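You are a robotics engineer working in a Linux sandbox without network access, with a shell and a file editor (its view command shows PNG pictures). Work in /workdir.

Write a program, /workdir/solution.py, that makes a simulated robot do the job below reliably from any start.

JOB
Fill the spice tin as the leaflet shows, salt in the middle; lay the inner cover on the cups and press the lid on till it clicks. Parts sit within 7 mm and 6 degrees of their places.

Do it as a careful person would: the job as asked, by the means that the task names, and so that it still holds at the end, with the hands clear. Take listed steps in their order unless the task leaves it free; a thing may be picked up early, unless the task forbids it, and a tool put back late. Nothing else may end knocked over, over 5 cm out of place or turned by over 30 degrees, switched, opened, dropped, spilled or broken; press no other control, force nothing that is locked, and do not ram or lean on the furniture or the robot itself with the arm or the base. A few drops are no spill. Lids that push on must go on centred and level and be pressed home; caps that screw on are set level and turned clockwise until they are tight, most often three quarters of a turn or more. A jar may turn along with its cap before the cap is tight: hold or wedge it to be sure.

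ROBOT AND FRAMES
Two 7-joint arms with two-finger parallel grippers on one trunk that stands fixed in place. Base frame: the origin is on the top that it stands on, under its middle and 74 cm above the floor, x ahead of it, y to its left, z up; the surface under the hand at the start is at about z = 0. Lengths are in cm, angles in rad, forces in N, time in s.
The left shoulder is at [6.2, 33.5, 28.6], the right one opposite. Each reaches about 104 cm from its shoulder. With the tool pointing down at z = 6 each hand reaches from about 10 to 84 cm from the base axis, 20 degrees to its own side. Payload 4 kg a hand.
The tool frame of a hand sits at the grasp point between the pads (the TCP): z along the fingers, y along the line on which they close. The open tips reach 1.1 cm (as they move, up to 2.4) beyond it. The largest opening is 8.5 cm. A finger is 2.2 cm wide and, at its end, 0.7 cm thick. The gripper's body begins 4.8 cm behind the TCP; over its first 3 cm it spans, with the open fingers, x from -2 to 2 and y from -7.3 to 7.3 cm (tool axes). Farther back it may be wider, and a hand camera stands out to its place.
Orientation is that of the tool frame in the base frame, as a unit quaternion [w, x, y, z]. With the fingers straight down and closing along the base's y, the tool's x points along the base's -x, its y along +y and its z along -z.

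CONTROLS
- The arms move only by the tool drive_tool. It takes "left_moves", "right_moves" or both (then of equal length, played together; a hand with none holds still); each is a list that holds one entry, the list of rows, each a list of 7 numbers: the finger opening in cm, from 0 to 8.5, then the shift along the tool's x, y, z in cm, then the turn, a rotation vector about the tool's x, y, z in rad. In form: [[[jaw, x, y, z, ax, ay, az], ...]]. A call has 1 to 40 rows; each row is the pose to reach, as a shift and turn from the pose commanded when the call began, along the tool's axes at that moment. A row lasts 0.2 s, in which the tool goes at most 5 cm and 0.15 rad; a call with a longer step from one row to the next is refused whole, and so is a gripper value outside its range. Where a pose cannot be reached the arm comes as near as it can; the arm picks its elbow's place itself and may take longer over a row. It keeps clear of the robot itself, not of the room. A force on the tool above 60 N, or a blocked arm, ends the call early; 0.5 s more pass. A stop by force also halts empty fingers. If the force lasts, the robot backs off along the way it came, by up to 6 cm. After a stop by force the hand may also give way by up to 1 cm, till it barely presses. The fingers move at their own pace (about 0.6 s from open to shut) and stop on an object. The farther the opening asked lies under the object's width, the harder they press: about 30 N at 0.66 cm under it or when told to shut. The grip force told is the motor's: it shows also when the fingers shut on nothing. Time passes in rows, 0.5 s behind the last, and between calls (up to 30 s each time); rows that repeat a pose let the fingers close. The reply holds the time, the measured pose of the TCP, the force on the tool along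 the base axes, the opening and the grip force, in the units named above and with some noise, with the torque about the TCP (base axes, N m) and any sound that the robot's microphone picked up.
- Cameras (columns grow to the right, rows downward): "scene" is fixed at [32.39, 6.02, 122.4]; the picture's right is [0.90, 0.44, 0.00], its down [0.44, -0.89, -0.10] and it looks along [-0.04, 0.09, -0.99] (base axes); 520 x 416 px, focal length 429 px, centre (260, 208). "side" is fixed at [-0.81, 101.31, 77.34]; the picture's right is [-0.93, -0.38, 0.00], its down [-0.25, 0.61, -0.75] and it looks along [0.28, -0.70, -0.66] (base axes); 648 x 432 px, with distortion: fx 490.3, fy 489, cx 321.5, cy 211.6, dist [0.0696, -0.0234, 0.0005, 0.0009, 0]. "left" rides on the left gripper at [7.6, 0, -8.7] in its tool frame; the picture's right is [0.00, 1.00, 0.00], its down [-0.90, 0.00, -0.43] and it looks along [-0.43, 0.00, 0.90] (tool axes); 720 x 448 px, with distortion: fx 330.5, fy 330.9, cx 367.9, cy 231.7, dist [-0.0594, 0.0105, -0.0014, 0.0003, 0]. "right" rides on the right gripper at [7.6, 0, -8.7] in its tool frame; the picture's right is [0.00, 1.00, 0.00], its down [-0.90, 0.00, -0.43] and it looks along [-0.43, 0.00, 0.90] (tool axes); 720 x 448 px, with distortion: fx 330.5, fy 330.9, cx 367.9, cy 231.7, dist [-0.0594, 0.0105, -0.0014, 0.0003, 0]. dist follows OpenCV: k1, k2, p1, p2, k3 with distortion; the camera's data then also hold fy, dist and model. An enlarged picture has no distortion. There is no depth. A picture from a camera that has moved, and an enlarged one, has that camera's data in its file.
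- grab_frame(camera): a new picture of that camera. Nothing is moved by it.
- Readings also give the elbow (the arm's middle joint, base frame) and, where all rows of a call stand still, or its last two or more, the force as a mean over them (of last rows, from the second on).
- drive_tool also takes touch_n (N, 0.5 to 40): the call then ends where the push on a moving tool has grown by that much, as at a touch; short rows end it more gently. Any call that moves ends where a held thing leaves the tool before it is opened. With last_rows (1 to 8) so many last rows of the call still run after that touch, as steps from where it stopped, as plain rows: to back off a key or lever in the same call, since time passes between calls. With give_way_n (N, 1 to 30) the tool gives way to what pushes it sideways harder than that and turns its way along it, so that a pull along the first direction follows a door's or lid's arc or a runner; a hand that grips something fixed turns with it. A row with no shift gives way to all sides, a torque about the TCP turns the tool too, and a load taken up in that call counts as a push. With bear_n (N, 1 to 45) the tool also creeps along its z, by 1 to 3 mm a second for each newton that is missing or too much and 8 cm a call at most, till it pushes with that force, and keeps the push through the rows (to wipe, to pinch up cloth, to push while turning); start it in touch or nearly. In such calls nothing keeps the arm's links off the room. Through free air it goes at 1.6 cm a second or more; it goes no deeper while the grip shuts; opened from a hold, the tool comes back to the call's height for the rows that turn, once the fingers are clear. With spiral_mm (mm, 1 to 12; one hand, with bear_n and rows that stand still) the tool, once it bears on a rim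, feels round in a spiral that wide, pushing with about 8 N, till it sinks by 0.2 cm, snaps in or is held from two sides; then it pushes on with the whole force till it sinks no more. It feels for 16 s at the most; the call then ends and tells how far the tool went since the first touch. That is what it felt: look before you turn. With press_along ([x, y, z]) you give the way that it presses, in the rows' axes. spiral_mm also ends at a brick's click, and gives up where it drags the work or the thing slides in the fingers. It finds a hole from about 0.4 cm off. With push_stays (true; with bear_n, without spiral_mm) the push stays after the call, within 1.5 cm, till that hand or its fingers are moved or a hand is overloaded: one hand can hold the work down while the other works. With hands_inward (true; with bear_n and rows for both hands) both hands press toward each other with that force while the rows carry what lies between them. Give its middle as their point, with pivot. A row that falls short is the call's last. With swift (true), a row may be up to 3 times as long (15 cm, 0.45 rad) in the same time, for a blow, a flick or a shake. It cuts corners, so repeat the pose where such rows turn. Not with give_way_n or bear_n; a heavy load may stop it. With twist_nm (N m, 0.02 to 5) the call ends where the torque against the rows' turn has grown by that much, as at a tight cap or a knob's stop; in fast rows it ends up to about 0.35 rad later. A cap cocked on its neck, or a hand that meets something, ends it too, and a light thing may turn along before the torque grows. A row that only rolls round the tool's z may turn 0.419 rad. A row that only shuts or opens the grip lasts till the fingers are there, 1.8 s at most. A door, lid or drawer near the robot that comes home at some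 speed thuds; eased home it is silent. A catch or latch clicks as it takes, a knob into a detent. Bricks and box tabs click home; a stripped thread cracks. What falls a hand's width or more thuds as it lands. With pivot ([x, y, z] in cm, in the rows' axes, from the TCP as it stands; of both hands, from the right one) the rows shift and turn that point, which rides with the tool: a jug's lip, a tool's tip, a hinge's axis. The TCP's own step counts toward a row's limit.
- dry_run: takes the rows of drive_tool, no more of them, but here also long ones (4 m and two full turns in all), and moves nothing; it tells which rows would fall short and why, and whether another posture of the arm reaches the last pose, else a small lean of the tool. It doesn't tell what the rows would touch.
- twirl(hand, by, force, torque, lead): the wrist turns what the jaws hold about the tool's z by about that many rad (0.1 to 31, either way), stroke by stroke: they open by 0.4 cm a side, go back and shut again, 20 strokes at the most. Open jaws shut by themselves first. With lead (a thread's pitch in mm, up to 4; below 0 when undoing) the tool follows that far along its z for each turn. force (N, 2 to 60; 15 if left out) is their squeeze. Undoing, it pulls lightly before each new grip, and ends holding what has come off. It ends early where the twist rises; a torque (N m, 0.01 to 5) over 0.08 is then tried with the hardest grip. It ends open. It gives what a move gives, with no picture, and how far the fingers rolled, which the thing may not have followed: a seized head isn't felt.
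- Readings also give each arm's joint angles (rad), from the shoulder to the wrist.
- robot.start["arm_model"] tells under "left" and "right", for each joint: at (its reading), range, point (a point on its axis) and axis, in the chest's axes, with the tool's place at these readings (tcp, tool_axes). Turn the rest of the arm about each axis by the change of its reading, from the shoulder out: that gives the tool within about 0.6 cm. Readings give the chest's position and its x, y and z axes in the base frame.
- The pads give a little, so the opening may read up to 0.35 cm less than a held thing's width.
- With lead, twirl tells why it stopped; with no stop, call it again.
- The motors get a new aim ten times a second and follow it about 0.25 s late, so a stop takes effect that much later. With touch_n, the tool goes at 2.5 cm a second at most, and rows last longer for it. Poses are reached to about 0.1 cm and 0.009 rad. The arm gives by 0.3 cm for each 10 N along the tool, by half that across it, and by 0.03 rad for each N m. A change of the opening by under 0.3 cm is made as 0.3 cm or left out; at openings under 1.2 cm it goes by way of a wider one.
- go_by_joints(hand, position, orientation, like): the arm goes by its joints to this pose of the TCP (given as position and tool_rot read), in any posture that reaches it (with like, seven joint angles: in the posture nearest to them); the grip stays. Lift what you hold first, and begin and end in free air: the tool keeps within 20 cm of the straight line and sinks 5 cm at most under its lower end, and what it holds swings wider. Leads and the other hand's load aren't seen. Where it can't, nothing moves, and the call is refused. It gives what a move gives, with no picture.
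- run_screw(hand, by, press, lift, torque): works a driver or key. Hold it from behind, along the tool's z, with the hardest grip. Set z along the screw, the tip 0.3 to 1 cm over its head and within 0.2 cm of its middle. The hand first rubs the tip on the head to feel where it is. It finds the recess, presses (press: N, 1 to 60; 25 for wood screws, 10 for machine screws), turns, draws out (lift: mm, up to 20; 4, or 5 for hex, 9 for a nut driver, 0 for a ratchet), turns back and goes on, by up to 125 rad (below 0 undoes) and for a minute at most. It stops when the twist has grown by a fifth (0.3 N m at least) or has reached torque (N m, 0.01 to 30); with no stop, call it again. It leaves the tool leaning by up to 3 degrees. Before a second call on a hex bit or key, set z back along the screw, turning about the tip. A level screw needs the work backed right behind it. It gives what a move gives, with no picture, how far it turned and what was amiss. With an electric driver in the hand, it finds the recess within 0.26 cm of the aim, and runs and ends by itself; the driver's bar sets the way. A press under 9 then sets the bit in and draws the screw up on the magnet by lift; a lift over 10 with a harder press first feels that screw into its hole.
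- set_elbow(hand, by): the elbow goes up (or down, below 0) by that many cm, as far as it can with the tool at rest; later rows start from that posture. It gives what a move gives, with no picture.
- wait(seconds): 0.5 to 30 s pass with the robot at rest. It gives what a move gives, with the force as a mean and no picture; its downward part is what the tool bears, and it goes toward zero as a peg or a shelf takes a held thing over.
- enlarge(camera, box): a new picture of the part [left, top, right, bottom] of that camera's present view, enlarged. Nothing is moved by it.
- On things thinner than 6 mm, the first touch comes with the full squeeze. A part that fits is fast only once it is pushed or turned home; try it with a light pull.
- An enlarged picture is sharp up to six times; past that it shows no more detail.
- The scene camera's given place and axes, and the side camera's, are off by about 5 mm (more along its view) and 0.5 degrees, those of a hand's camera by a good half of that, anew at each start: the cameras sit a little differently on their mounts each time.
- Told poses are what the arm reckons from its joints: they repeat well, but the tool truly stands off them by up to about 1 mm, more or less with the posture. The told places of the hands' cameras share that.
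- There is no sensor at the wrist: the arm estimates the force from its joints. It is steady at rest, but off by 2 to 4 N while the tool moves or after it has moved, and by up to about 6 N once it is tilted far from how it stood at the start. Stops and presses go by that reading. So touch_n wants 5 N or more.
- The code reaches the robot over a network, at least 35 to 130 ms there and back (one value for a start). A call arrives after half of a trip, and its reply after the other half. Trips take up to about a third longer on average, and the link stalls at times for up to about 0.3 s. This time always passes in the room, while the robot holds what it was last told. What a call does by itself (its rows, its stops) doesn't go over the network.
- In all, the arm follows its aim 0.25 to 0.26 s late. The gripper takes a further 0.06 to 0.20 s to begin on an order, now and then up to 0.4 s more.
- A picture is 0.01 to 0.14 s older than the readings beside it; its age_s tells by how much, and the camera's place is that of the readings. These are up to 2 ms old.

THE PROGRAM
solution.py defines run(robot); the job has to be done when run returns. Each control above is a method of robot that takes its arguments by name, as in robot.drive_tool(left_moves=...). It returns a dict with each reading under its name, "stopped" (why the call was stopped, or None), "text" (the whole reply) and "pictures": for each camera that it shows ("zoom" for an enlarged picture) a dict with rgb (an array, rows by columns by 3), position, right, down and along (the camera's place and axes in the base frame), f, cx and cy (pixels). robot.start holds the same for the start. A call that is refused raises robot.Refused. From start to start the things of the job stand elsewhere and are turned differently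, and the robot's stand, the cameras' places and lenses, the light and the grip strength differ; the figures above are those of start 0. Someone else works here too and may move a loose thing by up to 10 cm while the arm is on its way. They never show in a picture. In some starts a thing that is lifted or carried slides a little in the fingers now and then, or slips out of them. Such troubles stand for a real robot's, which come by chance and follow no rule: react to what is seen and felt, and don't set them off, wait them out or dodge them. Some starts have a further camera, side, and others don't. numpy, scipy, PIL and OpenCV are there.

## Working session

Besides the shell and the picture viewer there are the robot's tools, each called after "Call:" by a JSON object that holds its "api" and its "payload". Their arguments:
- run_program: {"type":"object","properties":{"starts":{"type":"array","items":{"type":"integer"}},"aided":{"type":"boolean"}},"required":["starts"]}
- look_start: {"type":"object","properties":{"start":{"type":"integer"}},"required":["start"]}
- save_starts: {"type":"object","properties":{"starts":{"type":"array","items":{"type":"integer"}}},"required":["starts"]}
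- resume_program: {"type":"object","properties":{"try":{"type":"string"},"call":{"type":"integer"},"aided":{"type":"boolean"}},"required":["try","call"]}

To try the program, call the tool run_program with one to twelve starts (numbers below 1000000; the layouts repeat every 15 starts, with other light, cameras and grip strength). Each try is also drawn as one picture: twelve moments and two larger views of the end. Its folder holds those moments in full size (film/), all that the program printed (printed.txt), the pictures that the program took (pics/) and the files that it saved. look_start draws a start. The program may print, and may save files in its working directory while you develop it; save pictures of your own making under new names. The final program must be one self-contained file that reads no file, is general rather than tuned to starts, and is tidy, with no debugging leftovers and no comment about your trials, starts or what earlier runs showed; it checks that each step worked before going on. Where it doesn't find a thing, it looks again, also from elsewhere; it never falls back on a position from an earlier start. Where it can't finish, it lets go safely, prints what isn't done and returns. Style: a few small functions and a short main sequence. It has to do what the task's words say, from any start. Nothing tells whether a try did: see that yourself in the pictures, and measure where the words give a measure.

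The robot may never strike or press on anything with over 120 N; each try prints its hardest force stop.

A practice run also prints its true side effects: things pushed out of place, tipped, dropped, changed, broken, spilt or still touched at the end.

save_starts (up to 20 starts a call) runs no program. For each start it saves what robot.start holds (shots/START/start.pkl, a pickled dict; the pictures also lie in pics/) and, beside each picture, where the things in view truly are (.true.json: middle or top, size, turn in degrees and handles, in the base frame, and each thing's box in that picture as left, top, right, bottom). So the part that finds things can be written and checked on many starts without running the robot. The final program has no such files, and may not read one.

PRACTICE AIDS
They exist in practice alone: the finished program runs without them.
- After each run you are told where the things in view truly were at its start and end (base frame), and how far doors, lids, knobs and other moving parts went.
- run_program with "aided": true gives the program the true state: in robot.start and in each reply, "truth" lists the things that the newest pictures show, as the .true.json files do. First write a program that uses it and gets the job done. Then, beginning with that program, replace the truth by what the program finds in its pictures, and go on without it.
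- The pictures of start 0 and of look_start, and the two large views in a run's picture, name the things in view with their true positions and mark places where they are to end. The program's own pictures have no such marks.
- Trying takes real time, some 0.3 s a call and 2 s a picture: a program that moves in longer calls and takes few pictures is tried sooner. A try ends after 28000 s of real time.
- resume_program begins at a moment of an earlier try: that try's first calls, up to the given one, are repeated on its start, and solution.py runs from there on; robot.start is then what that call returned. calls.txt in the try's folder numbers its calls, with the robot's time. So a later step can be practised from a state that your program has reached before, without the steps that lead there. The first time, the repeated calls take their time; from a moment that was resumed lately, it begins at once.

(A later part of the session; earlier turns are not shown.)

View /workdir/runs/030_start2/pics/000_scene.png

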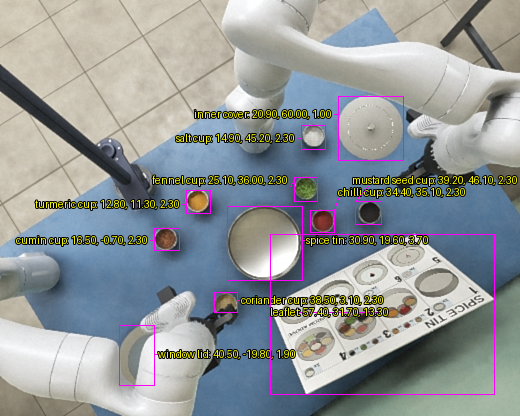

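View /workdir/runs/030_start2/pics/000_right.png

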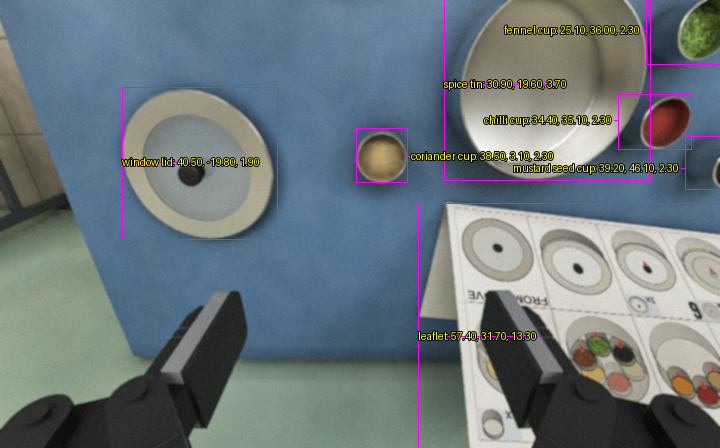

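View /workdir/runs/030_start2/pics/000_side.png

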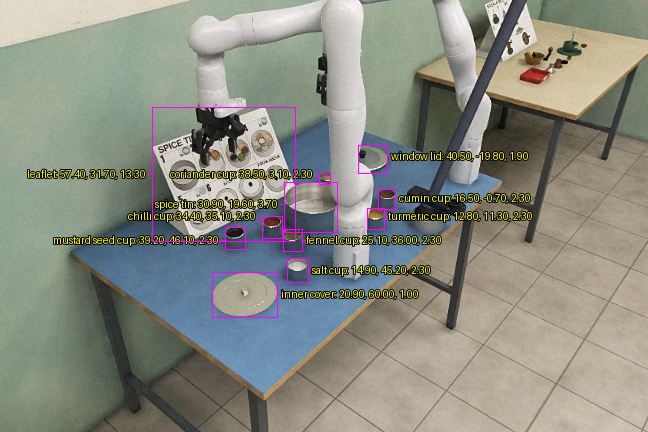

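```bash
cd /workdir; sed -n 1,330p dev/main.py
```

```text
"""Fill the spice tin as the leaflet shows, lay the inner cover on the cups and press the lid home.

Lengths are in cm and angles in rad. A pose of a hand is [x, y, z, heading, lean]: the place of the
TCP, the way that the camera side of the hand faces, and how far the wrist leans toward that side.
"""
import itertools
from collections import namedtuple
from contextlib import suppress

import cv2
import numpy as np
from scipy.ndimage import gaussian_filter1d, maximum_filter1d
from scipy.optimize import least_squares
from scipy.spatial.transform import Rotation

RING = ["coriander", "chilli", "turmeric", "cumin", "fennel", "mustard"]  # clockwise, chilli at the back
CUPS = RING + ["salt"]
PARTS = CUPS + ["cover", "lid"]
COLOURS = {"coriander": (153, 131, 90), "chilli": (117, 49, 43), "turmeric": (178, 126, 52),
           "cumin": (107, 71, 50), "fennel": (91, 112, 55), "mustard": (42, 39, 37), "salt": (183, 180, 170)}

# Outer size, the round edge that the cameras measure, where the pads hold it, its height in the tin.
Shape = namedtuple("Shape", "radius height edge_radius edge_z hold_z hold_width seat_z")
CUP = Shape(2.85, 4.5, 2.71, 4.5, 3.9, 5.7, 0.4)
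TIN = Shape(9.15, 7.4, 8.99, 7.4, None, None, None)
COVER = Shape(8.7, 1.9, 8.65, 0.35, 1.4, 1.85, 4.9)
LID = Shape(9.6, 3.8, 9.25, 1.6, 3.0, 2.75, 6.35)
SHAPES = {**dict.fromkeys(CUPS, CUP), "tin": TIN, "cover": COVER, "lid": LID}
LEAFLET_HALF_WIDTH, LEAFLET_DEPTH, LEAFLET_HEIGHT = 21.0, 19.3, 26.5

# How a thing is held: its width between the pads, and the pads' height and the lean that set it on the table.
Hold = namedtuple("Hold", "width z lean")

RING_RADIUS = 6.0
CRUISE, LOOK, PARK = 14.5, 17.0, 20.0  # heights of the TCP; at CRUISE a load clears the tin's rim
CUP_RELEASE = 7.1  # height of the TCP at which the finger tips are just above the other cups' rims
PAD, TIPS, WRIST = 1.4, 2.35, 31.0  # from the TCP on to the pads' hold and the shut tips, and back to the wrist
FINGER_ROOM = 1.2  # how much wider than a fallen thing the fingers open
UPPER_ARM, FOREARM = 42.0, 31.4
# The hand as balls: place in the tool frame, radius, and how far each moves with the opening.
BALLS = np.array([(x, side * y, z, radius, side * travel) for side in (-1, 1) for x, y, z, radius, travel in [
    (0.7, 0.35, 1.4, 0.6, 0.5), (-0.7, 0.35, 1.4, 0.6, 0.5), (0, 1, -1.5, 1.3, 0.5), (0, 5.3, -5.5, 2.2, 0),
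    (5, 2.5, -17, 3, 0)]] + [(0, 0, -8, 4, 0), (8.3, 0, -10, 2.5, 0)] + [(0, 0, -z, 4.7, 0) for z in (16, 23, WRIST)])
LEANS = np.array([0, 0.2, 0.35, 0.5, 0.6, -0.2, -0.35])
UP = np.array([0, 0, 1])
ATTEMPTS = 16
RANDOM = np.random.default_rng(0)


class Trouble(Exception):
    """A step did not work out, but may at another attempt."""


class Hopeless(Exception):
    """The job can't be finished."""


# ---------------------------------------------------------------- geometry

def unit(a):
    return np.stack([np.cos(a), np.sin(a)], -1)


def angle(v):
    return np.arctan2(v[..., 1], v[..., 0])


def norm(v):
    return np.linalg.norm(v, axis=-1)


def direction(v):
    return v / (norm(v)[..., None] + 1e-12)


def wrap(a):
    return (a + np.pi) % (2 * np.pi) - np.pi


def turns(count):
    return np.arange(count) * 2 * np.pi / count


def lattice(*ticks):
    return np.stack(np.meshgrid(*ticks, indexing="ij"), -1)


def combinations(*ticks):
    return lattice(*ticks).reshape(-1, len(ticks))


def join(xy, *rest):
    """Append coordinates to points, broadcasting them."""
    return np.stack(np.broadcast_arrays(xy[..., 0], xy[..., 1], *rest), -1).astype(float)


def shortfall(value, wanted):
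    return np.maximum(wanted - value, 0)


def axes(poses):
    """The tool's axes, as the columns of a matrix for each pose."""
    angles = join(poses[..., 3:], np.pi).reshape(-1, 3)
    return Rotation.from_euler("ZYX", angles).as_matrix().reshape(poses.shape[:-1] + (3, 3))


def at_height(poses, z):
    return join(poses, z, poses[..., 3], poses[..., 4])


def above(poses):
    return at_height(poses, np.maximum(poses[..., 2], CRUISE))


def holding(xy, z, heading, lean):
    """Poses that have the pads' hold at xy and z."""
    return join(xy + PAD * np.sin(lean)[..., None] * unit(heading), z + PAD * np.cos(lean), heading, lean)


def gap_to_cylinder(points, xy, radius, top, hollow=False):
    out = norm(points[..., :2] - xy) - radius
    return np.hypot(out if hollow else np.maximum(out, 0), np.maximum(points[..., 2] - top, 0))


# ---------------------------------------------------------------- vision: things that stand level

def project(pic, points):
    """The columns and rows at which a picture shows points."""
    ray = points - pic["position"]
    depth = np.maximum(ray @ pic["along"], 1e-3)
    x, y = ray @ pic["right"] / depth, ray @ pic["down"] / depth
    k1, k2, p1, p2, k3 = pic.get("dist", np.zeros(5))
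    r2 = np.minimum(x * x + y * y, 4)
    gain = 1 + r2 * (k1 + r2 * (k2 + r2 * k3))
    u = pic["f"] * (x * gain + 2 * p1 * x * y + p2 * (r2 + 2 * x * x)) + pic["cx"]
    v = pic.get("fy", pic["f"]) * (y * gain + 2 * p2 * x * y + p1 * (r2 + 2 * y * y)) + pic["cy"]
    return u.astype(np.float32), v.astype(np.float32)


def log_colours(rgb):
    return np.log(np.float32(rgb) + 20)


def sample(pic, points):
    """Log colours that a picture shows at a 2-D array of points; NaN outside the picture."""
    return cv2.remap(log_colours(pic["rgb"]), *project(pic, points), cv2.INTER_LINEAR, borderValue=(np.nan,) * 3)


def facing(pic, points, axis):
    """Frames round an axis, as rows: across the line of sight, away from the camera, along the axis toward it."""
    view = pic["position"] - points
    side = direction(np.cross(axis, view))
    return np.stack([side, np.cross(axis, side), axis * np.sign((axis * view).sum(-1, keepdims=True))], -2)


def view_grid(pic, cell):
    """Points that cover the part of the table that a picture shows."""
    height = pic["position"][2]
    ticks = np.arange(-min(1.3 * height, 75), min(1.3 * height, 75), cell)
    return (pic["position"] - height / pic["along"][2] * pic["along"])[:2] + lattice(ticks, ticks)


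def slopes(pic, grid, z):
    """Gradients, as complex numbers, of blueness, greenness and brightness in a level plane."""
    red, green, blue = cv2.split(cv2.GaussianBlur(sample(pic, join(grid, z)), (0, 0), 0.8))
    along_x, along_y = np.gradient([blue - red, green - red, 0.2 * (red + green + blue)], axis=(1, 2))
    return np.nan_to_num(along_x + 1j * along_y)


def ring_scores(pic, grid, shape):
    """How far round each grid point an edge of this shape runs, and how far it is bluer outside."""
    def correlate(field, kernel):
        return sum(cv2.filter2D(np.float32(part(field)), -1, np.float32(part(kernel))) for part in (np.real, np.imag))
    cell = grid[1, 0, 0] - grid[0, 0, 0]
    reach = int(shape.edge_radius / cell) + 2
    offsets = lattice(*[np.arange(-reach, reach + 1) * cell] * 2)
    ring = np.maximum(1.2 * cell - np.abs(norm(offsets) - shape.edge_radius), 0)
    ring, outward = ring / ring.sum(), np.exp(1j * angle(offsets))
    slope = slopes(pic, grid, shape.edge_z)
    roundness = correlate((slope ** 2).sum(0) / ((np.abs(slope) ** 2).sum(0) + 0.04 ** 2), ring * outward ** 2)
    return roundness, correlate(slope[0] / np.hypot(np.abs(slope[0]), 0.06), ring * outward)


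def colour_misfit(pic, mouth, axis, colours):
    """How unlike each of these colours the inside of a cup's mouth is; hue counts for more than brightness."""
    disc = np.linspace(0.5, 2.1, 5)[:, None, None] * unit(turns(24))
    seen = sample(pic, mouth + disc @ facing(pic, mouth, axis)[:2]).reshape(-1, 3)
    offsets = seen[np.argsort(seen.sum(1))][40:108].mean(0) - log_colours(colours)
    return np.nan_to_num(np.hypot(norm(np.diff(offsets)), 0.25 * offsets.mean(1)), nan=1)


def spice_at(pic, mouth):
    """The spice whose colour shows in an upright cup's mouth, or None."""
    misfit = colour_misfit(pic, mouth, UP, list(COLOURS.values()))
    return list(COLOURS)[misfit.argmin()] if misfit.min() < 0.25 else None


def identify(pic, shape, xy):
    """Name the round thing at a place. Only the lid has a black middle."""
    if shape is CUP:
        return spice_at(pic, join(xy, CUP.edge_z))
    rings = join(xy + [[[0.6]], [[4.5]]] * unit(turns(24)), shape.edge_z)
    middle, around = np.median(sample(pic, rings)[..., 1], axis=1)
    names = {LID: "lid"} if middle < min(around - 0.4, np.log(110)) else {TIN: "tin", COVER: "cover"}
    return names.get(shape)


def detect(pic, tin=None):
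    """Names and rough places of the things on the blue table and of cups in the tin, clearest last."""
    grid, found = view_grid(pic, 0.25), []
    for shape, needed in ((CUP, 0.68), (TIN, 0.55), (COVER, 0.55), (LID, 0.55)):
        roundness, bluer = ring_scores(pic, grid, shape)
        if shape is CUP and tin is not None:
            bluer[norm(grid - tin) < TIN.radius - CUP.radius + 0.5] = 1
        score = np.minimum(roundness, bluer)
        peaks = (score > needed) & (score == cv2.dilate(score, np.ones((25, 25))))
        found += [(s, identify(pic, shape, xy), xy) for s, xy in zip(score[peaks], grid[peaks])]
    return [(name, xy) for _, name, xy in sorted(found, key=lambda f: f[0]) if name]


def edge_strength(pic, shape, xy, z, spokes, radii):
    """Along spokes round a place: the bright line of a thin rim, or the step at a disc's edge."""
    colours = sample(pic, join(xy + spokes[:, None] * radii[:, None], z))
    blur = max(0.05, norm(np.r_[xy, z] - pic["position"]) / pic["f"]) / (radii[1] - radii[0])
    if shape in (CUP, TIN):
        strength = -blur ** 2 * gaussian_filter1d(colours.min(-1), blur, order=2, mode="nearest")
    else:
        strength = 0.4 * blur * norm(gaussian_filter1d(colours, blur, axis=1, order=1, mode="nearest"))
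    return np.nan_to_num(strength)


def fit_circle(pic, shape, xy, z, reaches=(0.9, 0.15)):
    """Centre and radius of the shape's edge near a place, at height z, and the share of it that shows."""
    spokes, step, radius = unit(turns(120)), 0.025, shape.edge_radius
    each = np.arange(len(spokes))
    for reach in reaches:
        radii = radius + np.arange(-2 * reach - 0.4, 2 * reach + 0.4, step)
        strength = edge_strength(pic, shape, xy, z, spokes, radii)
        votes = np.tanh(strength / 0.06)
        shifts = reach * combinations(*[np.linspace(-1, 1, 21)] * 2, np.linspace(-0.4, 0.4, 9))
        ahead = shifts[:, :2] @ spokes.T
        meets = ahead + np.sqrt((radius + shifts[:, 2:]) ** 2 - norm(shifts[:, :2])[:, None] ** 2 + ahead ** 2)
        widened = maximum_filter1d(votes, 1 + 2 * int(reach / 40 / step))
        best = widened[each, np.rint((meets - radii[0]) / step).astype(int)].sum(1).argmax()
        peak = np.where(np.abs(radii - meets[best, :, None]) < 0.1, strength, -np.inf).argmax(1)
        points, weights = xy + spokes * radii[peak, None], votes[each, peak].clip(0)
        xy, radius = xy + shifts[best, :2], radius + shifts[best, 2]
    fit = least_squares(lambda c: weights * (norm(points - c[:2]) - c[2]), np.r_[xy, radius],
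                        loss="cauchy", f_scale=0.03).x
    return fit[:2], fit[2], np.mean(weights * (np.abs(norm(points - fit[:2]) - fit[2]) < 0.05))


def measure(pic, shape, xy, foot=0.0, needed=0.35):
    """The exact place of a level thing near xy with its foot at that height, or None if it is not there."""
    centre, radius, share = fit_circle(pic, shape, xy, foot + shape.edge_z)
    return centre if share > needed and abs(radius - shape.edge_radius) < 0.2 else None


def find_leaflet(pics):
    """The middle of the leaflet's lower edge and the way from there to its back, as [x, y, angle]."""
    across, up = np.linspace(-0.9, 0.9, 12), np.linspace(0.05, 0.7, 6)
    border = np.array([(u, 0, 0, -1) for u in across] + [(side, v, side, 0) for side in (-1, 1) for v in up])
    slant = np.hypot(LEAFLET_DEPTH, LEAFLET_HEIGHT)

    def whiteness(pic, guesses, margin):
        u = border[:, :1] * LEAFLET_HALF_WIDTH + margin * border[:, 2:3]
        v = border[:, 1:2] + margin * border[:, 3:] / slant
        xy = guesses[:, None, :2] + u * unit(guesses[:, 2:] + np.pi / 2) + v * LEAFLET_DEPTH * unit(guesses[:, 2:])
        return sample(pic, join(xy, np.maximum(v[:, 0], 0) * LEAFLET_HEIGHT)).min(-1)

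    polar = combinations(np.arange(-2, 2, 0.05), np.arange(21, 85, 3), np.arange(-1, 1.1, 0.17))
    guesses = join(polar[:, 1:2] * unit(polar[:, 0]), polar[:, 0] + polar[:, 2])
    steps = combinations(*[np.linspace(-1, 1, 5)] * 3) * [0.8, 0.8, 0.04]
    for margin in (3, 1.6, 0.9, 0.6):
        contrast = [whiteness(pic, guesses, -margin) - whiteness(pic, guesses, margin) for pic in pics]
        best = guesses[np.argsort(-np.nansum(np.tanh(3 * np.array(contrast)), (0, 2)))[:100]]
        guesses = (best[:, None] + margin * steps).reshape(-1, 3)
    return best[0]


def square_to_table(pic, way):
    """The direction along the table's edges that is nearest to a given one."""
    slope = slopes(pic, view_grid(pic, 0.5), 0)[0]
    offsets = wrap(4 * (np.angle(slope) - way)) / 4
    votes, bounds = np.histogram(offsets, 180, (-np.pi / 4, np.pi / 4), weights=np.abs(slope) ** 2)
    votes = gaussian_filter1d(votes, 2, mode="wrap") * (np.abs(bounds[1:]) < 0.3)
    return way + bounds[votes.argmax():][:2].mean()


# ---------------------------------------------------------------- vision: things that have fallen
# A lie is [x, y, z, axis]: the point half way between a thing's foot and its edge, and its axis.

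def edge_field(pic, known_edges):
    """For each pixel, the doubled direction of the edge there, as long as that edge is clear and unexplained."""
    down, right = np.gradient(cv2.GaussianBlur(log_colours(pic["rgb"]), (0, 0), 1), axis=(0, 1))
    slope = down - 1j * right
    field = (slope ** 2).sum(-1) / ((np.abs(slope) ** 2).sum(-1) + 0.02 ** 2)
    rings = [middle + join(SHAPES[name].edge_radius * unit(turns(48)), 0) for name, middle in known_edges.items()]
    known = [np.int32(np.column_stack(project(pic, ring)).clip(-5000, 5000)) for ring in rings]
    return cv2.polylines(np.float32(np.dstack([field.real, field.imag])), known, True, (0, 0), 6)


def outline_match(pic, field, shape, lies):
    """How well edges run along the near end, the flanks and the far end of a thing in each lie."""
    half = shape.edge_z / 2
    flank = join(np.array([shape.radius, 0]), np.linspace(half, -half, 2 + int(14 * half / shape.radius))[1:-1])
    near, far = join(shape.edge_radius * unit(turns(28)), half), join(shape.radius * unit(-turns(26)[:14]), -half)
    outline = np.vstack([near, flank, far, -flank]) @ facing(pic, lies[:, :3], lies[:, 3:])
    u, v = project(pic, lies[:, None, :3] + outline)
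    way = unit(2 * np.arctan2(np.gradient(v, axis=1), np.gradient(u, axis=1)))
    return (cv2.remap(field, u, v, cv2.INTER_LINEAR) * way).sum(-1).mean(1)


def fit_lie(room, pics, name, xy):
    """The lie near xy that all pictures bear out best, and how well they do."""
    def resting(axis):
        return shape.edge_z / 2 * np.abs(axis[:, 2]) + shape.radius * norm(axis[:, :2])
    shape, fields = SHAPES[name], [edge_field(pic, room.edges()) for pic in pics]
    count, scale = 30000, np.repeat([1, 1 / shape.radius], 3)
    tilt = RANDOM.uniform(0, 2.4 if shape is CUP else 0.9, count).clip(0, np.pi / 2)
    axis = join(np.sin(tilt)[:, None] * unit(RANDOM.uniform(0, 2 * np.pi, count)), np.cos(tilt))
    lies = np.c_[xy + RANDOM.uniform(-13, 13, (count, 2)), resting(axis) + RANDOM.uniform(-8, 8, count).clip(0), axis]
    for blur in (0.5, 0.4, 0.3, 0.22, 0.16, 0.11, 0.08, 0.05):
        lies[:, 3:] = direction(lies[:, 3:]) * np.copysign(1, lies[:, 5:])
        score = np.mean([outline_match(pic, cv2.GaussianBlur(field, (0, 0), 13 * blur), shape, lies)
                         for pic, field in zip(pics, fields)], 0)
        score[(lies[:, 2] < resting(lies[:, 3:]) - 0.4) | ~room.can_lie(name, lies[:, :3])] = -1
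        ranked = lies[np.argsort(-score)]
        unlike = np.sort(np.unique(ranked // (4 * blur * scale), axis=0, return_index=True)[1])
        kept = ranked[unlike[:int(2000 * blur)], None]
```

```bash
cd /workdir; sed -n 330,700p dev/main.py
```

```text
        kept = ranked[unlike[:int(2000 * blur)], None]
        lies = kept + blur * scale * np.linspace(0, 1.2, 30)[:, None] * RANDOM.normal(size=(len(kept), 30, 6))
        lies = lies.reshape(-1, 6)
    return ranked[0], score.max()


def mouth_of(pics, name, lie):
    """The way that a fallen cup's mouth points, or None if neither end looks clearly more like its spice."""
    def misfit(axis):
        mouth, shades = lie[:3] + CUP.edge_z / 2 * axis, np.linspace(0.2, 1.1, 10)[:, None] * COLOURS[name]
        return min((colour_misfit(pic, mouth, axis, shades).min() for pic in pics
                    if direction(pic["position"] - mouth) @ axis > 0.35), default=0.26)
    axis = min((lie[3:], -lie[3:]), key=misfit)
    return axis if misfit(axis) < 0.6 * misfit(-axis) else None


# ---------------------------------------------------------------- the room and the hands

class Room:
    """The robot's last readings, and where the things were last seen."""

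    def __init__(self, robot):
        self.robot, self.readings = robot, dict(robot.start)
        self.hands = [Hand(self, "right"), Hand(self, "left")]
        pics = [robot.start["pictures"][camera] for camera in ("scene", "right", "left")]
        self.leaflet = find_leaflet(pics)
        self.back = square_to_table(pics[0], self.leaflet[2])
        self.at, self.lost, self.free_spots = {}, set(SHAPES), None
        self.fallen, self.tried = {}, []  # how things lie that have fallen, and the grips tried on such things
        self.clicked = self.stirred = False  # the lid was heard to click; the tin needs another look
        for pic in pics:
            self.note(pic)

    def call(self, control, **arguments):
        try:
            reply = getattr(self.robot, control)(**arguments)
        except self.robot.Refused as refusal:
            raise Trouble(f"{control} was refused: {refusal}") from refusal
        self.readings.update(reply)
        return reply

    def overview(self):
        return self.note(self.call("grab_frame", camera="scene")["pictures"]["scene"])

    def note(self, pic):
        """What a picture shows, but for the leaflet's drawings and what is held; follow moves on the table."""
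        seen = {}
        for name, xy in detect(pic, self.at.get("tin")):
            sight = np.linspace(pic["position"], np.r_[xy, SHAPES[name].edge_z], 60)
            if self.gap_to_leaflet(sight).min() > 0 and all(hand.load != name for hand in self.hands):
                seen[name] = xy
        for name in sorted(seen, key="tin".__ne__):
            if name != "tin" and self.over_tin(seen[name]):  # things get there only by hand
                news = False
            elif name in self.lost:
                news = name not in self.at or name == "tin"  # anything else may have fallen, and needs a closer look
            elif name == "salt" and self.lost:  # a cup that has fallen on its head looks like the salt
                news = False
            else:
                moved = not self.in_tin(name) and norm(seen[name] - self.at[name]) > 2
                news = moved and measure(pic, SHAPES[name], seen[name]) is not None
            if news:
                self.put(name, seen[name])
        return seen

    def put(self, name, xy):
        if name == "tin":
            for inside in filter(self.in_tin, self.at):
                self.at[inside] = self.at[inside] + xy - self.at["tin"]
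        self.at[name] = xy
        self.lost.discard(name)

    def over_tin(self, xy):
        return "tin" in self.at and norm(xy - self.at["tin"]) < TIN.radius - 1

    def in_tin(self, name):
        return name != "tin" and self.over_tin(self.at[name])

    def foot(self, name):
        return SHAPES[name].seat_z if self.in_tin(name) else 0

    def in_place(self, name):
        error = norm(self.at[name] - self.at["tin"] - self.slot(name))
        return name not in self.lost and error < (0.35 if name in RING else 0.45)

    def slot(self, name):
        """The way from the tin's middle to a thing's place in the leaflet."""
        return RING_RADIUS * unit(self.back + (1 - RING.index(name)) * np.pi / 3) if name in RING else np.zeros(2)

    def seat(self, name):
        """Where to set a thing into the tin; a cup gives way a little to the other cups."""
        spots = self.slot(name) + combinations(*[np.linspace(-0.4, 0.4, 33)] * 2)
        cost = norm(spots - self.slot(name)) ** 2 + 50 * shortfall(RING_RADIUS, norm(spots)) ** 2
        for other in filter(self.in_tin, CUPS if name in CUPS else []):
            if other != name:
                cost += 10 * shortfall(norm(self.at["tin"] + spots - self.at[other]), RING_RADIUS) ** 2
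        return self.at["tin"] + spots[cost.argmin()]

    def edges(self):
        """The middles of the round edges of all things whose places are known."""
        return {name: np.r_[xy, self.foot(name) + SHAPES[name].edge_z]
                for name, xy in self.at.items() if name not in self.lost}

    def can_lie(self, name, middles):
        """Whether a fallen thing can have its middle there: not in mid-air, nor where a look-alike stands."""
        shape = SHAPES[name]
        fits = np.minimum(self.gap_to_things(middles, name), middles[:, 2]) < shape.radius + 1.4
        for other, edge in self.edges().items():
            if (other in CUPS) == (name in CUPS):
                fits &= norm(middles + shape.edge_z / 2 * UP - edge) > (4.5 if shape is CUP else 0.9)
        return fits & (self.gap_to_fixtures(middles) > 1.5)

    def gap_to_leaflet(self, points):
        offset, z = points[..., :2] - self.leaflet[:2], points[..., 2]
        behind, aside = offset @ unit(self.leaflet[2]), offset @ unit(self.leaflet[2] + np.pi / 2)
        over_face = (z * LEAFLET_DEPTH - behind * LEAFLET_HEIGHT) / np.hypot(LEAFLET_DEPTH, LEAFLET_HEIGHT)
        return np.max([over_face, np.abs(aside) - LEAFLET_HALF_WIDTH, z - LEAFLET_HEIGHT], 0)

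    def gap_to_wall(self, points):
        return LEAFLET_DEPTH + 3 - (points[..., :2] - self.leaflet[:2]) @ unit(self.back)

    def gap_to_fixtures(self, points):
        """Distance to the leaflet, the wall behind it, the robot's mast and its arms' pedestals."""
        posts = [((0, 0), 5, 10), ((-5, 0), 4, 11), ((0, 0), 3, 200)] + [(h.shoulder[:2], 5, 34) for h in self.hands]
        return np.min([self.gap_to_wall(points), self.gap_to_leaflet(points)] +
                      [gap_to_cylinder(points, *post) for post in posts], 0)

    def gap_to_things(self, points, but):
        return np.min([gap_to_cylinder(points - self.foot(name) * UP, xy, *SHAPES[name][:2], hollow=name == "tin")
                       for name, xy in self.at.items() if name != but], 0)


class Hand:
    """One arm with its gripper and camera."""

    def __init__(self, room, side):
        self.room, self.side = room, side
        first_joint = room.robot.start["arm_model"][side]["point"][0]
        self.shoulder = np.r_[first_joint[:2], 0] + room.readings["chest position"]
        self.jaw, self.camera_shift, self.parked, self.setbacks = 8.5, np.zeros(3), False, 0
        self.load = self.hold = self.load_offset = None  # what is held, how, and where its foot is in the tool frame

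    def read(self, key):
        return np.array(self.room.readings[f"{self.side}_{key}"])

    def rotation(self):
        return Rotation.from_quat(np.roll(self.read("tool_rot"), -1))

    def pose(self):
        return np.r_[self.read("position"), self.rotation().as_euler("ZYX")[:2]]

    def other(self):
        return next(hand for hand in self.room.hands if hand is not self)

    def picture(self):
        pic = self.room.call("grab_frame", camera=self.side)["pictures"][self.side]
        return {**pic, "position": pic["position"] + self.rotation().apply(self.camera_shift)}

    def wrist(self, poses):
        return poses[..., :3] - WRIST * axes(poses)[..., 2] - self.shoulder

    def twist(self, poses):
        return wrap(poses[..., 3] - angle(self.wrist(poses)))

    def slack(self, poses):
        """About how many cm the arm is from its limits, from turning over, the mast, the other arm and the wall."""
        wrist, twist = self.wrist(poses), np.abs(self.twist(poses))
        span, out = norm(wrist), norm(wrist[..., :2])
        spread = np.arccos(np.clip((UPPER_ARM ** 2 + span ** 2 - FOREARM ** 2) / (2 * UPPER_ARM * span), -1, 1))
        nearest = np.clip(-wrist[..., :2] @ self.shoulder[:2] / out ** 2, 0, 1)[..., None] * wrist[..., :2]
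        swing = np.minimum(6 + 9 * twist + 25 * np.abs(poses[..., 4]), 28)  # of the elbow, to either side
        elbow = self.room.gap_to_wall(self.shoulder + wrist / 2) - swing * np.abs(np.sin(angle(wrist) - self.room.back))
        return np.min([span - 25.3, 72 - span, 10 * (2.75 - twist), 10 * (2.7 - np.abs(angle(wrist))),
                       40 * (np.arctan2(out, wrist[..., 2]) - spread), norm(self.shoulder[:2] + nearest) - 8.5,
                       norm(wrist + self.shoulder - self.other().shoulder) - 16, elbow - 8], 0)

    def clearance(self, poses, jaw, but=None):
        """Room round the hand and its load; the loose things count too if `but` names one to leave out."""
        x, y, z, radius, travel = BALLS.T
        in_tool = np.stack(np.broadcast_arrays(x, y + np.multiply.outer(jaw, travel), z), -1)
        points = poses[..., None, :3] + in_tool @ np.swapaxes(axes(poses), -1, -2)
        gap = np.where(points[..., 2] > radius + 0.3, self.room.gap_to_fixtures(points), 0)
        if but:
            gap = np.minimum(gap, self.room.gap_to_things(points, but))
        gap = (gap - radius).min(-1)
        if self.load:
            shape = SHAPES[self.load]
            edge = join(poses[..., None, :2] + shape.radius * unit(turns(12)), poses[..., 2:3] - shape.hold_z - PAD)
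            gap = np.minimum(gap, self.room.gap_to_fixtures(edge).min(-1) - 0.5)
        return gap

    def strain(self, poses, jaw, but=None):
        """A cost for working at each pose; infinite where the hand can't be there or above it."""
        slack = np.minimum(self.slack(poses), self.slack(above(poses)))
        gap = np.minimum(self.clearance(poses, jaw, but), self.clearance(above(poses), jaw))
        cost = 2 * shortfall(gap, 3) + shortfall(slack, 3) + 0.03 * norm(self.wrist(poses))
        cost += 0.5 * np.abs(self.twist(poses)) + 12 * np.abs(poses[..., 4])
        return np.where((slack > 0) & (gap > 0.2), cost, np.inf)

    def route(self, goal):
        """A path to above the goal: an arc round the shoulder, bent to keep clear of everything."""
        ends = above(np.array([self.pose(), goal]))
        wrists = self.wrist(ends)
        t = np.linspace(0, 1, 25)[:, None]
        arc = np.c_[1 - t, t] @ np.c_[angle(wrists), norm(wrists[:, :2]), ends[:, 2], self.twist(ends), ends[:, 4]]
        bends, best = np.c_[3 * t * (1 - t) ** 2, 3 * t ** 2 * (1 - t)], np.zeros((2, 5))
        for spread in (1, 1, 0.6, 0.4, 0.25, 0.15):
            changes = RANDOM.normal(size=(150, 2, 5)) * [0.5, 25, 12, 2, 0]
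            tries = best + np.linspace(0, spread, 150)[:, None, None] * changes
            azimuth, out, z, twist, lean = np.moveaxis(arc + bends @ tries, -1, 0)
            wrist = self.shoulder[:2] + out[..., None] * unit(azimuth)
            tcp = wrist - WRIST * np.sin(lean)[..., None] * unit(azimuth + twist)
            paths = above(join(tcp, z, azimuth + twist, lean))
            gap = np.minimum(self.clearance(paths, self.jaw), norm(tcp - self.other().pose()[:2]) - 16)
            risk = shortfall(gap, 5) ** 2 + 30 * shortfall(gap, 1) + 10 * shortfall(self.slack(paths), 1) ** 2
            choice = (norm(np.diff(paths, axis=1) * [1, 1, 2, 5, 0]).sum(1) + risk.sum(1)).argmin()
            best = tries[choice]
        return paths[choice] if gap[choice].min() > min(0.2, gap[choice, 0] - 0.1) else None

    def rows(self, path):
        back = self.rotation().inv()
        turn = (back * Rotation.from_matrix(axes(path))).as_rotvec()
        for previous, this in zip(turn, turn[1:]):
            if norm(this - previous) > np.pi:  # past half a circle, keep turning the same way round
                this *= 1 - 2 * np.pi / norm(this)
        return np.c_[np.full(len(path), self.jaw), back.apply(path[:, :3] - self.read("position")), turn].tolist()

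    def drive(self, rows, **options):
        """Play rows and tell whether they were stopped; a load that has left the fingers is Trouble."""
        reply = self.room.call("drive_tool", **{f"{self.side}_moves": [rows]}, **options)
        sounds = "".join(line for line in reply["text"].splitlines() if line.startswith("heard"))
        self.room.clicked |= self.load == "lid" and ("snap" in sounds or "click" in sounds)
        slipped = "left the tool" in (reply["stopped"] or "")
        if self.load and (slipped or self.read("grip_width") < self.hold.width - 0.5):
            name, self.load = self.load, None
            self.room.at[name], self.room.stirred = self.pose()[:2], True
            self.room.lost.add(name)
            raise Trouble(f"the {name} is not in the fingers")
        return bool(reply["stopped"])

    def set_jaw(self, jaw):
        self.jaw = jaw
        self.drive([[jaw, 0, 0, 0, 0, 0, 0]] * 3)

    def follow(self, path, pace, **options):
        """Go through poses at so many cm a row, easing in and out; tell whether the last was reached."""
        path = np.vstack([self.pose(), path])
        path[:, 3] = np.unwrap(path[:, 3])
        steps = np.diff(path, axis=0)
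        rows_to = np.r_[0, np.cumsum(np.maximum(norm(steps[:, :3]) / pace, norm(steps[:, 3:]) / 0.12) + 1e-6)]
        calls = int(np.ceil(max(rows_to[-1] / 36, norm(steps[:, 3:]).sum() / 2.6)))
        speed = np.r_[0.3, 0.7, np.ones(int(rows_to[-1] / calls)), 0.7, 0.3]
        self.parked = False
        for call in range(calls):
            marks = (call + np.cumsum(speed) / speed.sum()) * rows_to[-1] / calls
            if self.drive(self.rows(np.stack([np.interp(marks, rows_to, part) for part in path.T], 1)), **options):
                return False
        return norm(self.pose()[:3] - path[-1, :3]) < 1.2

    def move(self, path, pace):
        if not self.follow(path, pace):
            self.setbacks += 1
            raise Trouble(f"the {self.side} hand did not get where it was sent")

    def feel_down(self, path, pace, enough, force=6):
        """Sink along a path until a touch; tell whether that was low enough. An early touch is tried again."""
        for _ in range(2):
            self.follow(path, pace, touch_n=force)
            if self.pose()[2] < enough:
                return True
        return False

    def rise(self, height=CRUISE):
        if self.pose()[2] < height - 0.5:
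            self.move(at_height(self.pose(), height), 2)

    def raise_elbow(self):
        """Bring the elbow back over the line from shoulder to wrist, where the planning takes it to be."""
        aside = unit(angle(self.wrist(self.pose())) + np.pi / 2)
        if abs((self.read("elbow") - self.shoulder)[:2] @ aside) > 12:
            self.room.call("set_elbow", hand=self.side, by=30)

    def in_reach(self, path):
        return "every row is in reach" in self.room.call("dry_run", **{f"{self.side}_moves": [self.rows(path)]})["text"]

    def travel(self, poses, costs):
        """Go above the cheapest pose that the arm can get to, and return that pose."""
        self.rise()
        self.raise_elbow()
        poses, costs = poses.reshape(-1, 5), costs.flatten()
        for _ in range(min(12, np.isfinite(costs).sum())):
            goal, costs[costs.argmin()] = poses[costs.argmin()], np.inf
            path = self.route(goal)
            if path is not None and self.in_reach(np.vstack([path, goal])):
                self.move(path, 3.5)
                return goal
            costs += shortfall(norm(self.wrist(poses) - self.wrist(goal)), 10)  # then try something unlike it
        self.setbacks += 1
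        raise Trouble(f"the {self.side} hand finds no way")

    def go_above(self, poses, costs):
        self.other().park()
        return self.travel(poses, costs)

    def park(self):
        """Stand off to the side, away from the tin and the other arm."""
        if not self.parked:
            azimuth, out = combinations(np.arange(-2.6, 2.6, 0.1), [28, 36]).T
            poses = join(self.shoulder[:2] + out[:, None] * unit(azimuth), PARK, azimuth, 0)
            away = np.minimum(norm(poses[:, :2] - self.room.at.get("tin", self.room.leaflet[:2])), 50)
            away += np.minimum(norm(poses[:, :2] - self.other().shoulder[:2]), 70)
            cramped = shortfall(self.clearance(poses, self.jaw), 6)
            self.travel(poses, self.strain(poses, self.jaw) + 3 * np.abs(azimuth) + 3 * cramped - 0.5 * away)
            self.parked = True


def cheapest(options):
    """The best of several (hand, poses, costs); a hand that has been held up counts for less."""
    hand, poses, costs = min(options, key=lambda option: option[2].min() + 10 * option[0].setbacks)
    if np.isinf(costs.min()):
        raise Trouble("neither hand gets there")
    return hand, poses, costs


def hand_at_work(room):
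    return min(room.hands, key=lambda hand: hand.parked + 2 * hand.setbacks)


# ---------------------------------------------------------------- looking

def confirm(room, pic, name, xy):
    """Measure a thing that should stand level near xy, on the table or in its seat; tell whether it does."""
    shape = SHAPES[name]
    foot = shape.seat_z if name != "tin" and room.over_tin(xy) else 0
    xy = measure(pic, shape, xy, foot, 0.5 if foot else 0.35)
    loose_lid = name == "lid" and foot and not room.clicked
    if xy is None or loose_lid or (shape is CUP and spice_at(pic, join(xy, foot + CUP.edge_z)) != name):
        room.lost.add(name)
    else:
        room.put(name, xy)
    return name not in room.lost


def locate(room, pic, name):
    """The exact place of a thing; it is Trouble if it is no longer where it was."""
    was = room.at[name]
    if not confirm(room, pic, name, room.note(pic).get(name, was)) or norm(room.at[name] - was) > 2.2:
        raise Trouble(f"the {name} is not where it was")
    return room.at[name]


def look_at(room, xy, way, distance):
    """A picture of a place from that far off in that direction, or from as near to there as a hand gets."""
    poses = join(xy + (distance - np.arange(0, 17, 4))[:, None, None] * unit(turns(24)), LOOK, turns(24), 0)
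    miss = norm(poses[..., :2] - xy - distance * unit(way)) + 10 * np.abs(wrap(turns(24) - way))
    hand, poses, costs = cheapest([(hand, poses, hand.strain(poses, 8.5) + miss + 15 * hand.parked)
                                   for hand in room.hands])
    hand.jaw = 8.5
    hand.go_above(poses, costs)
    return hand.picture()


def search_at(room, name, xy):
    """Look round a place for a thing that stands level, and failing that for one that has fallen."""
    shape, pics, may_have_fallen = SHAPES[name], [], name in room.at and name != "tin"
    for way in hand_at_work(room).pose()[3] + turns(3 if may_have_fallen else 1):
        pics.append(look_at(room, xy, way, 5))
        guess = room.note(pics[-1]).get(name, xy)
        if name not in room.lost or confirm(room, pics[-1], name, guess):
            return
    if not may_have_fallen:
```

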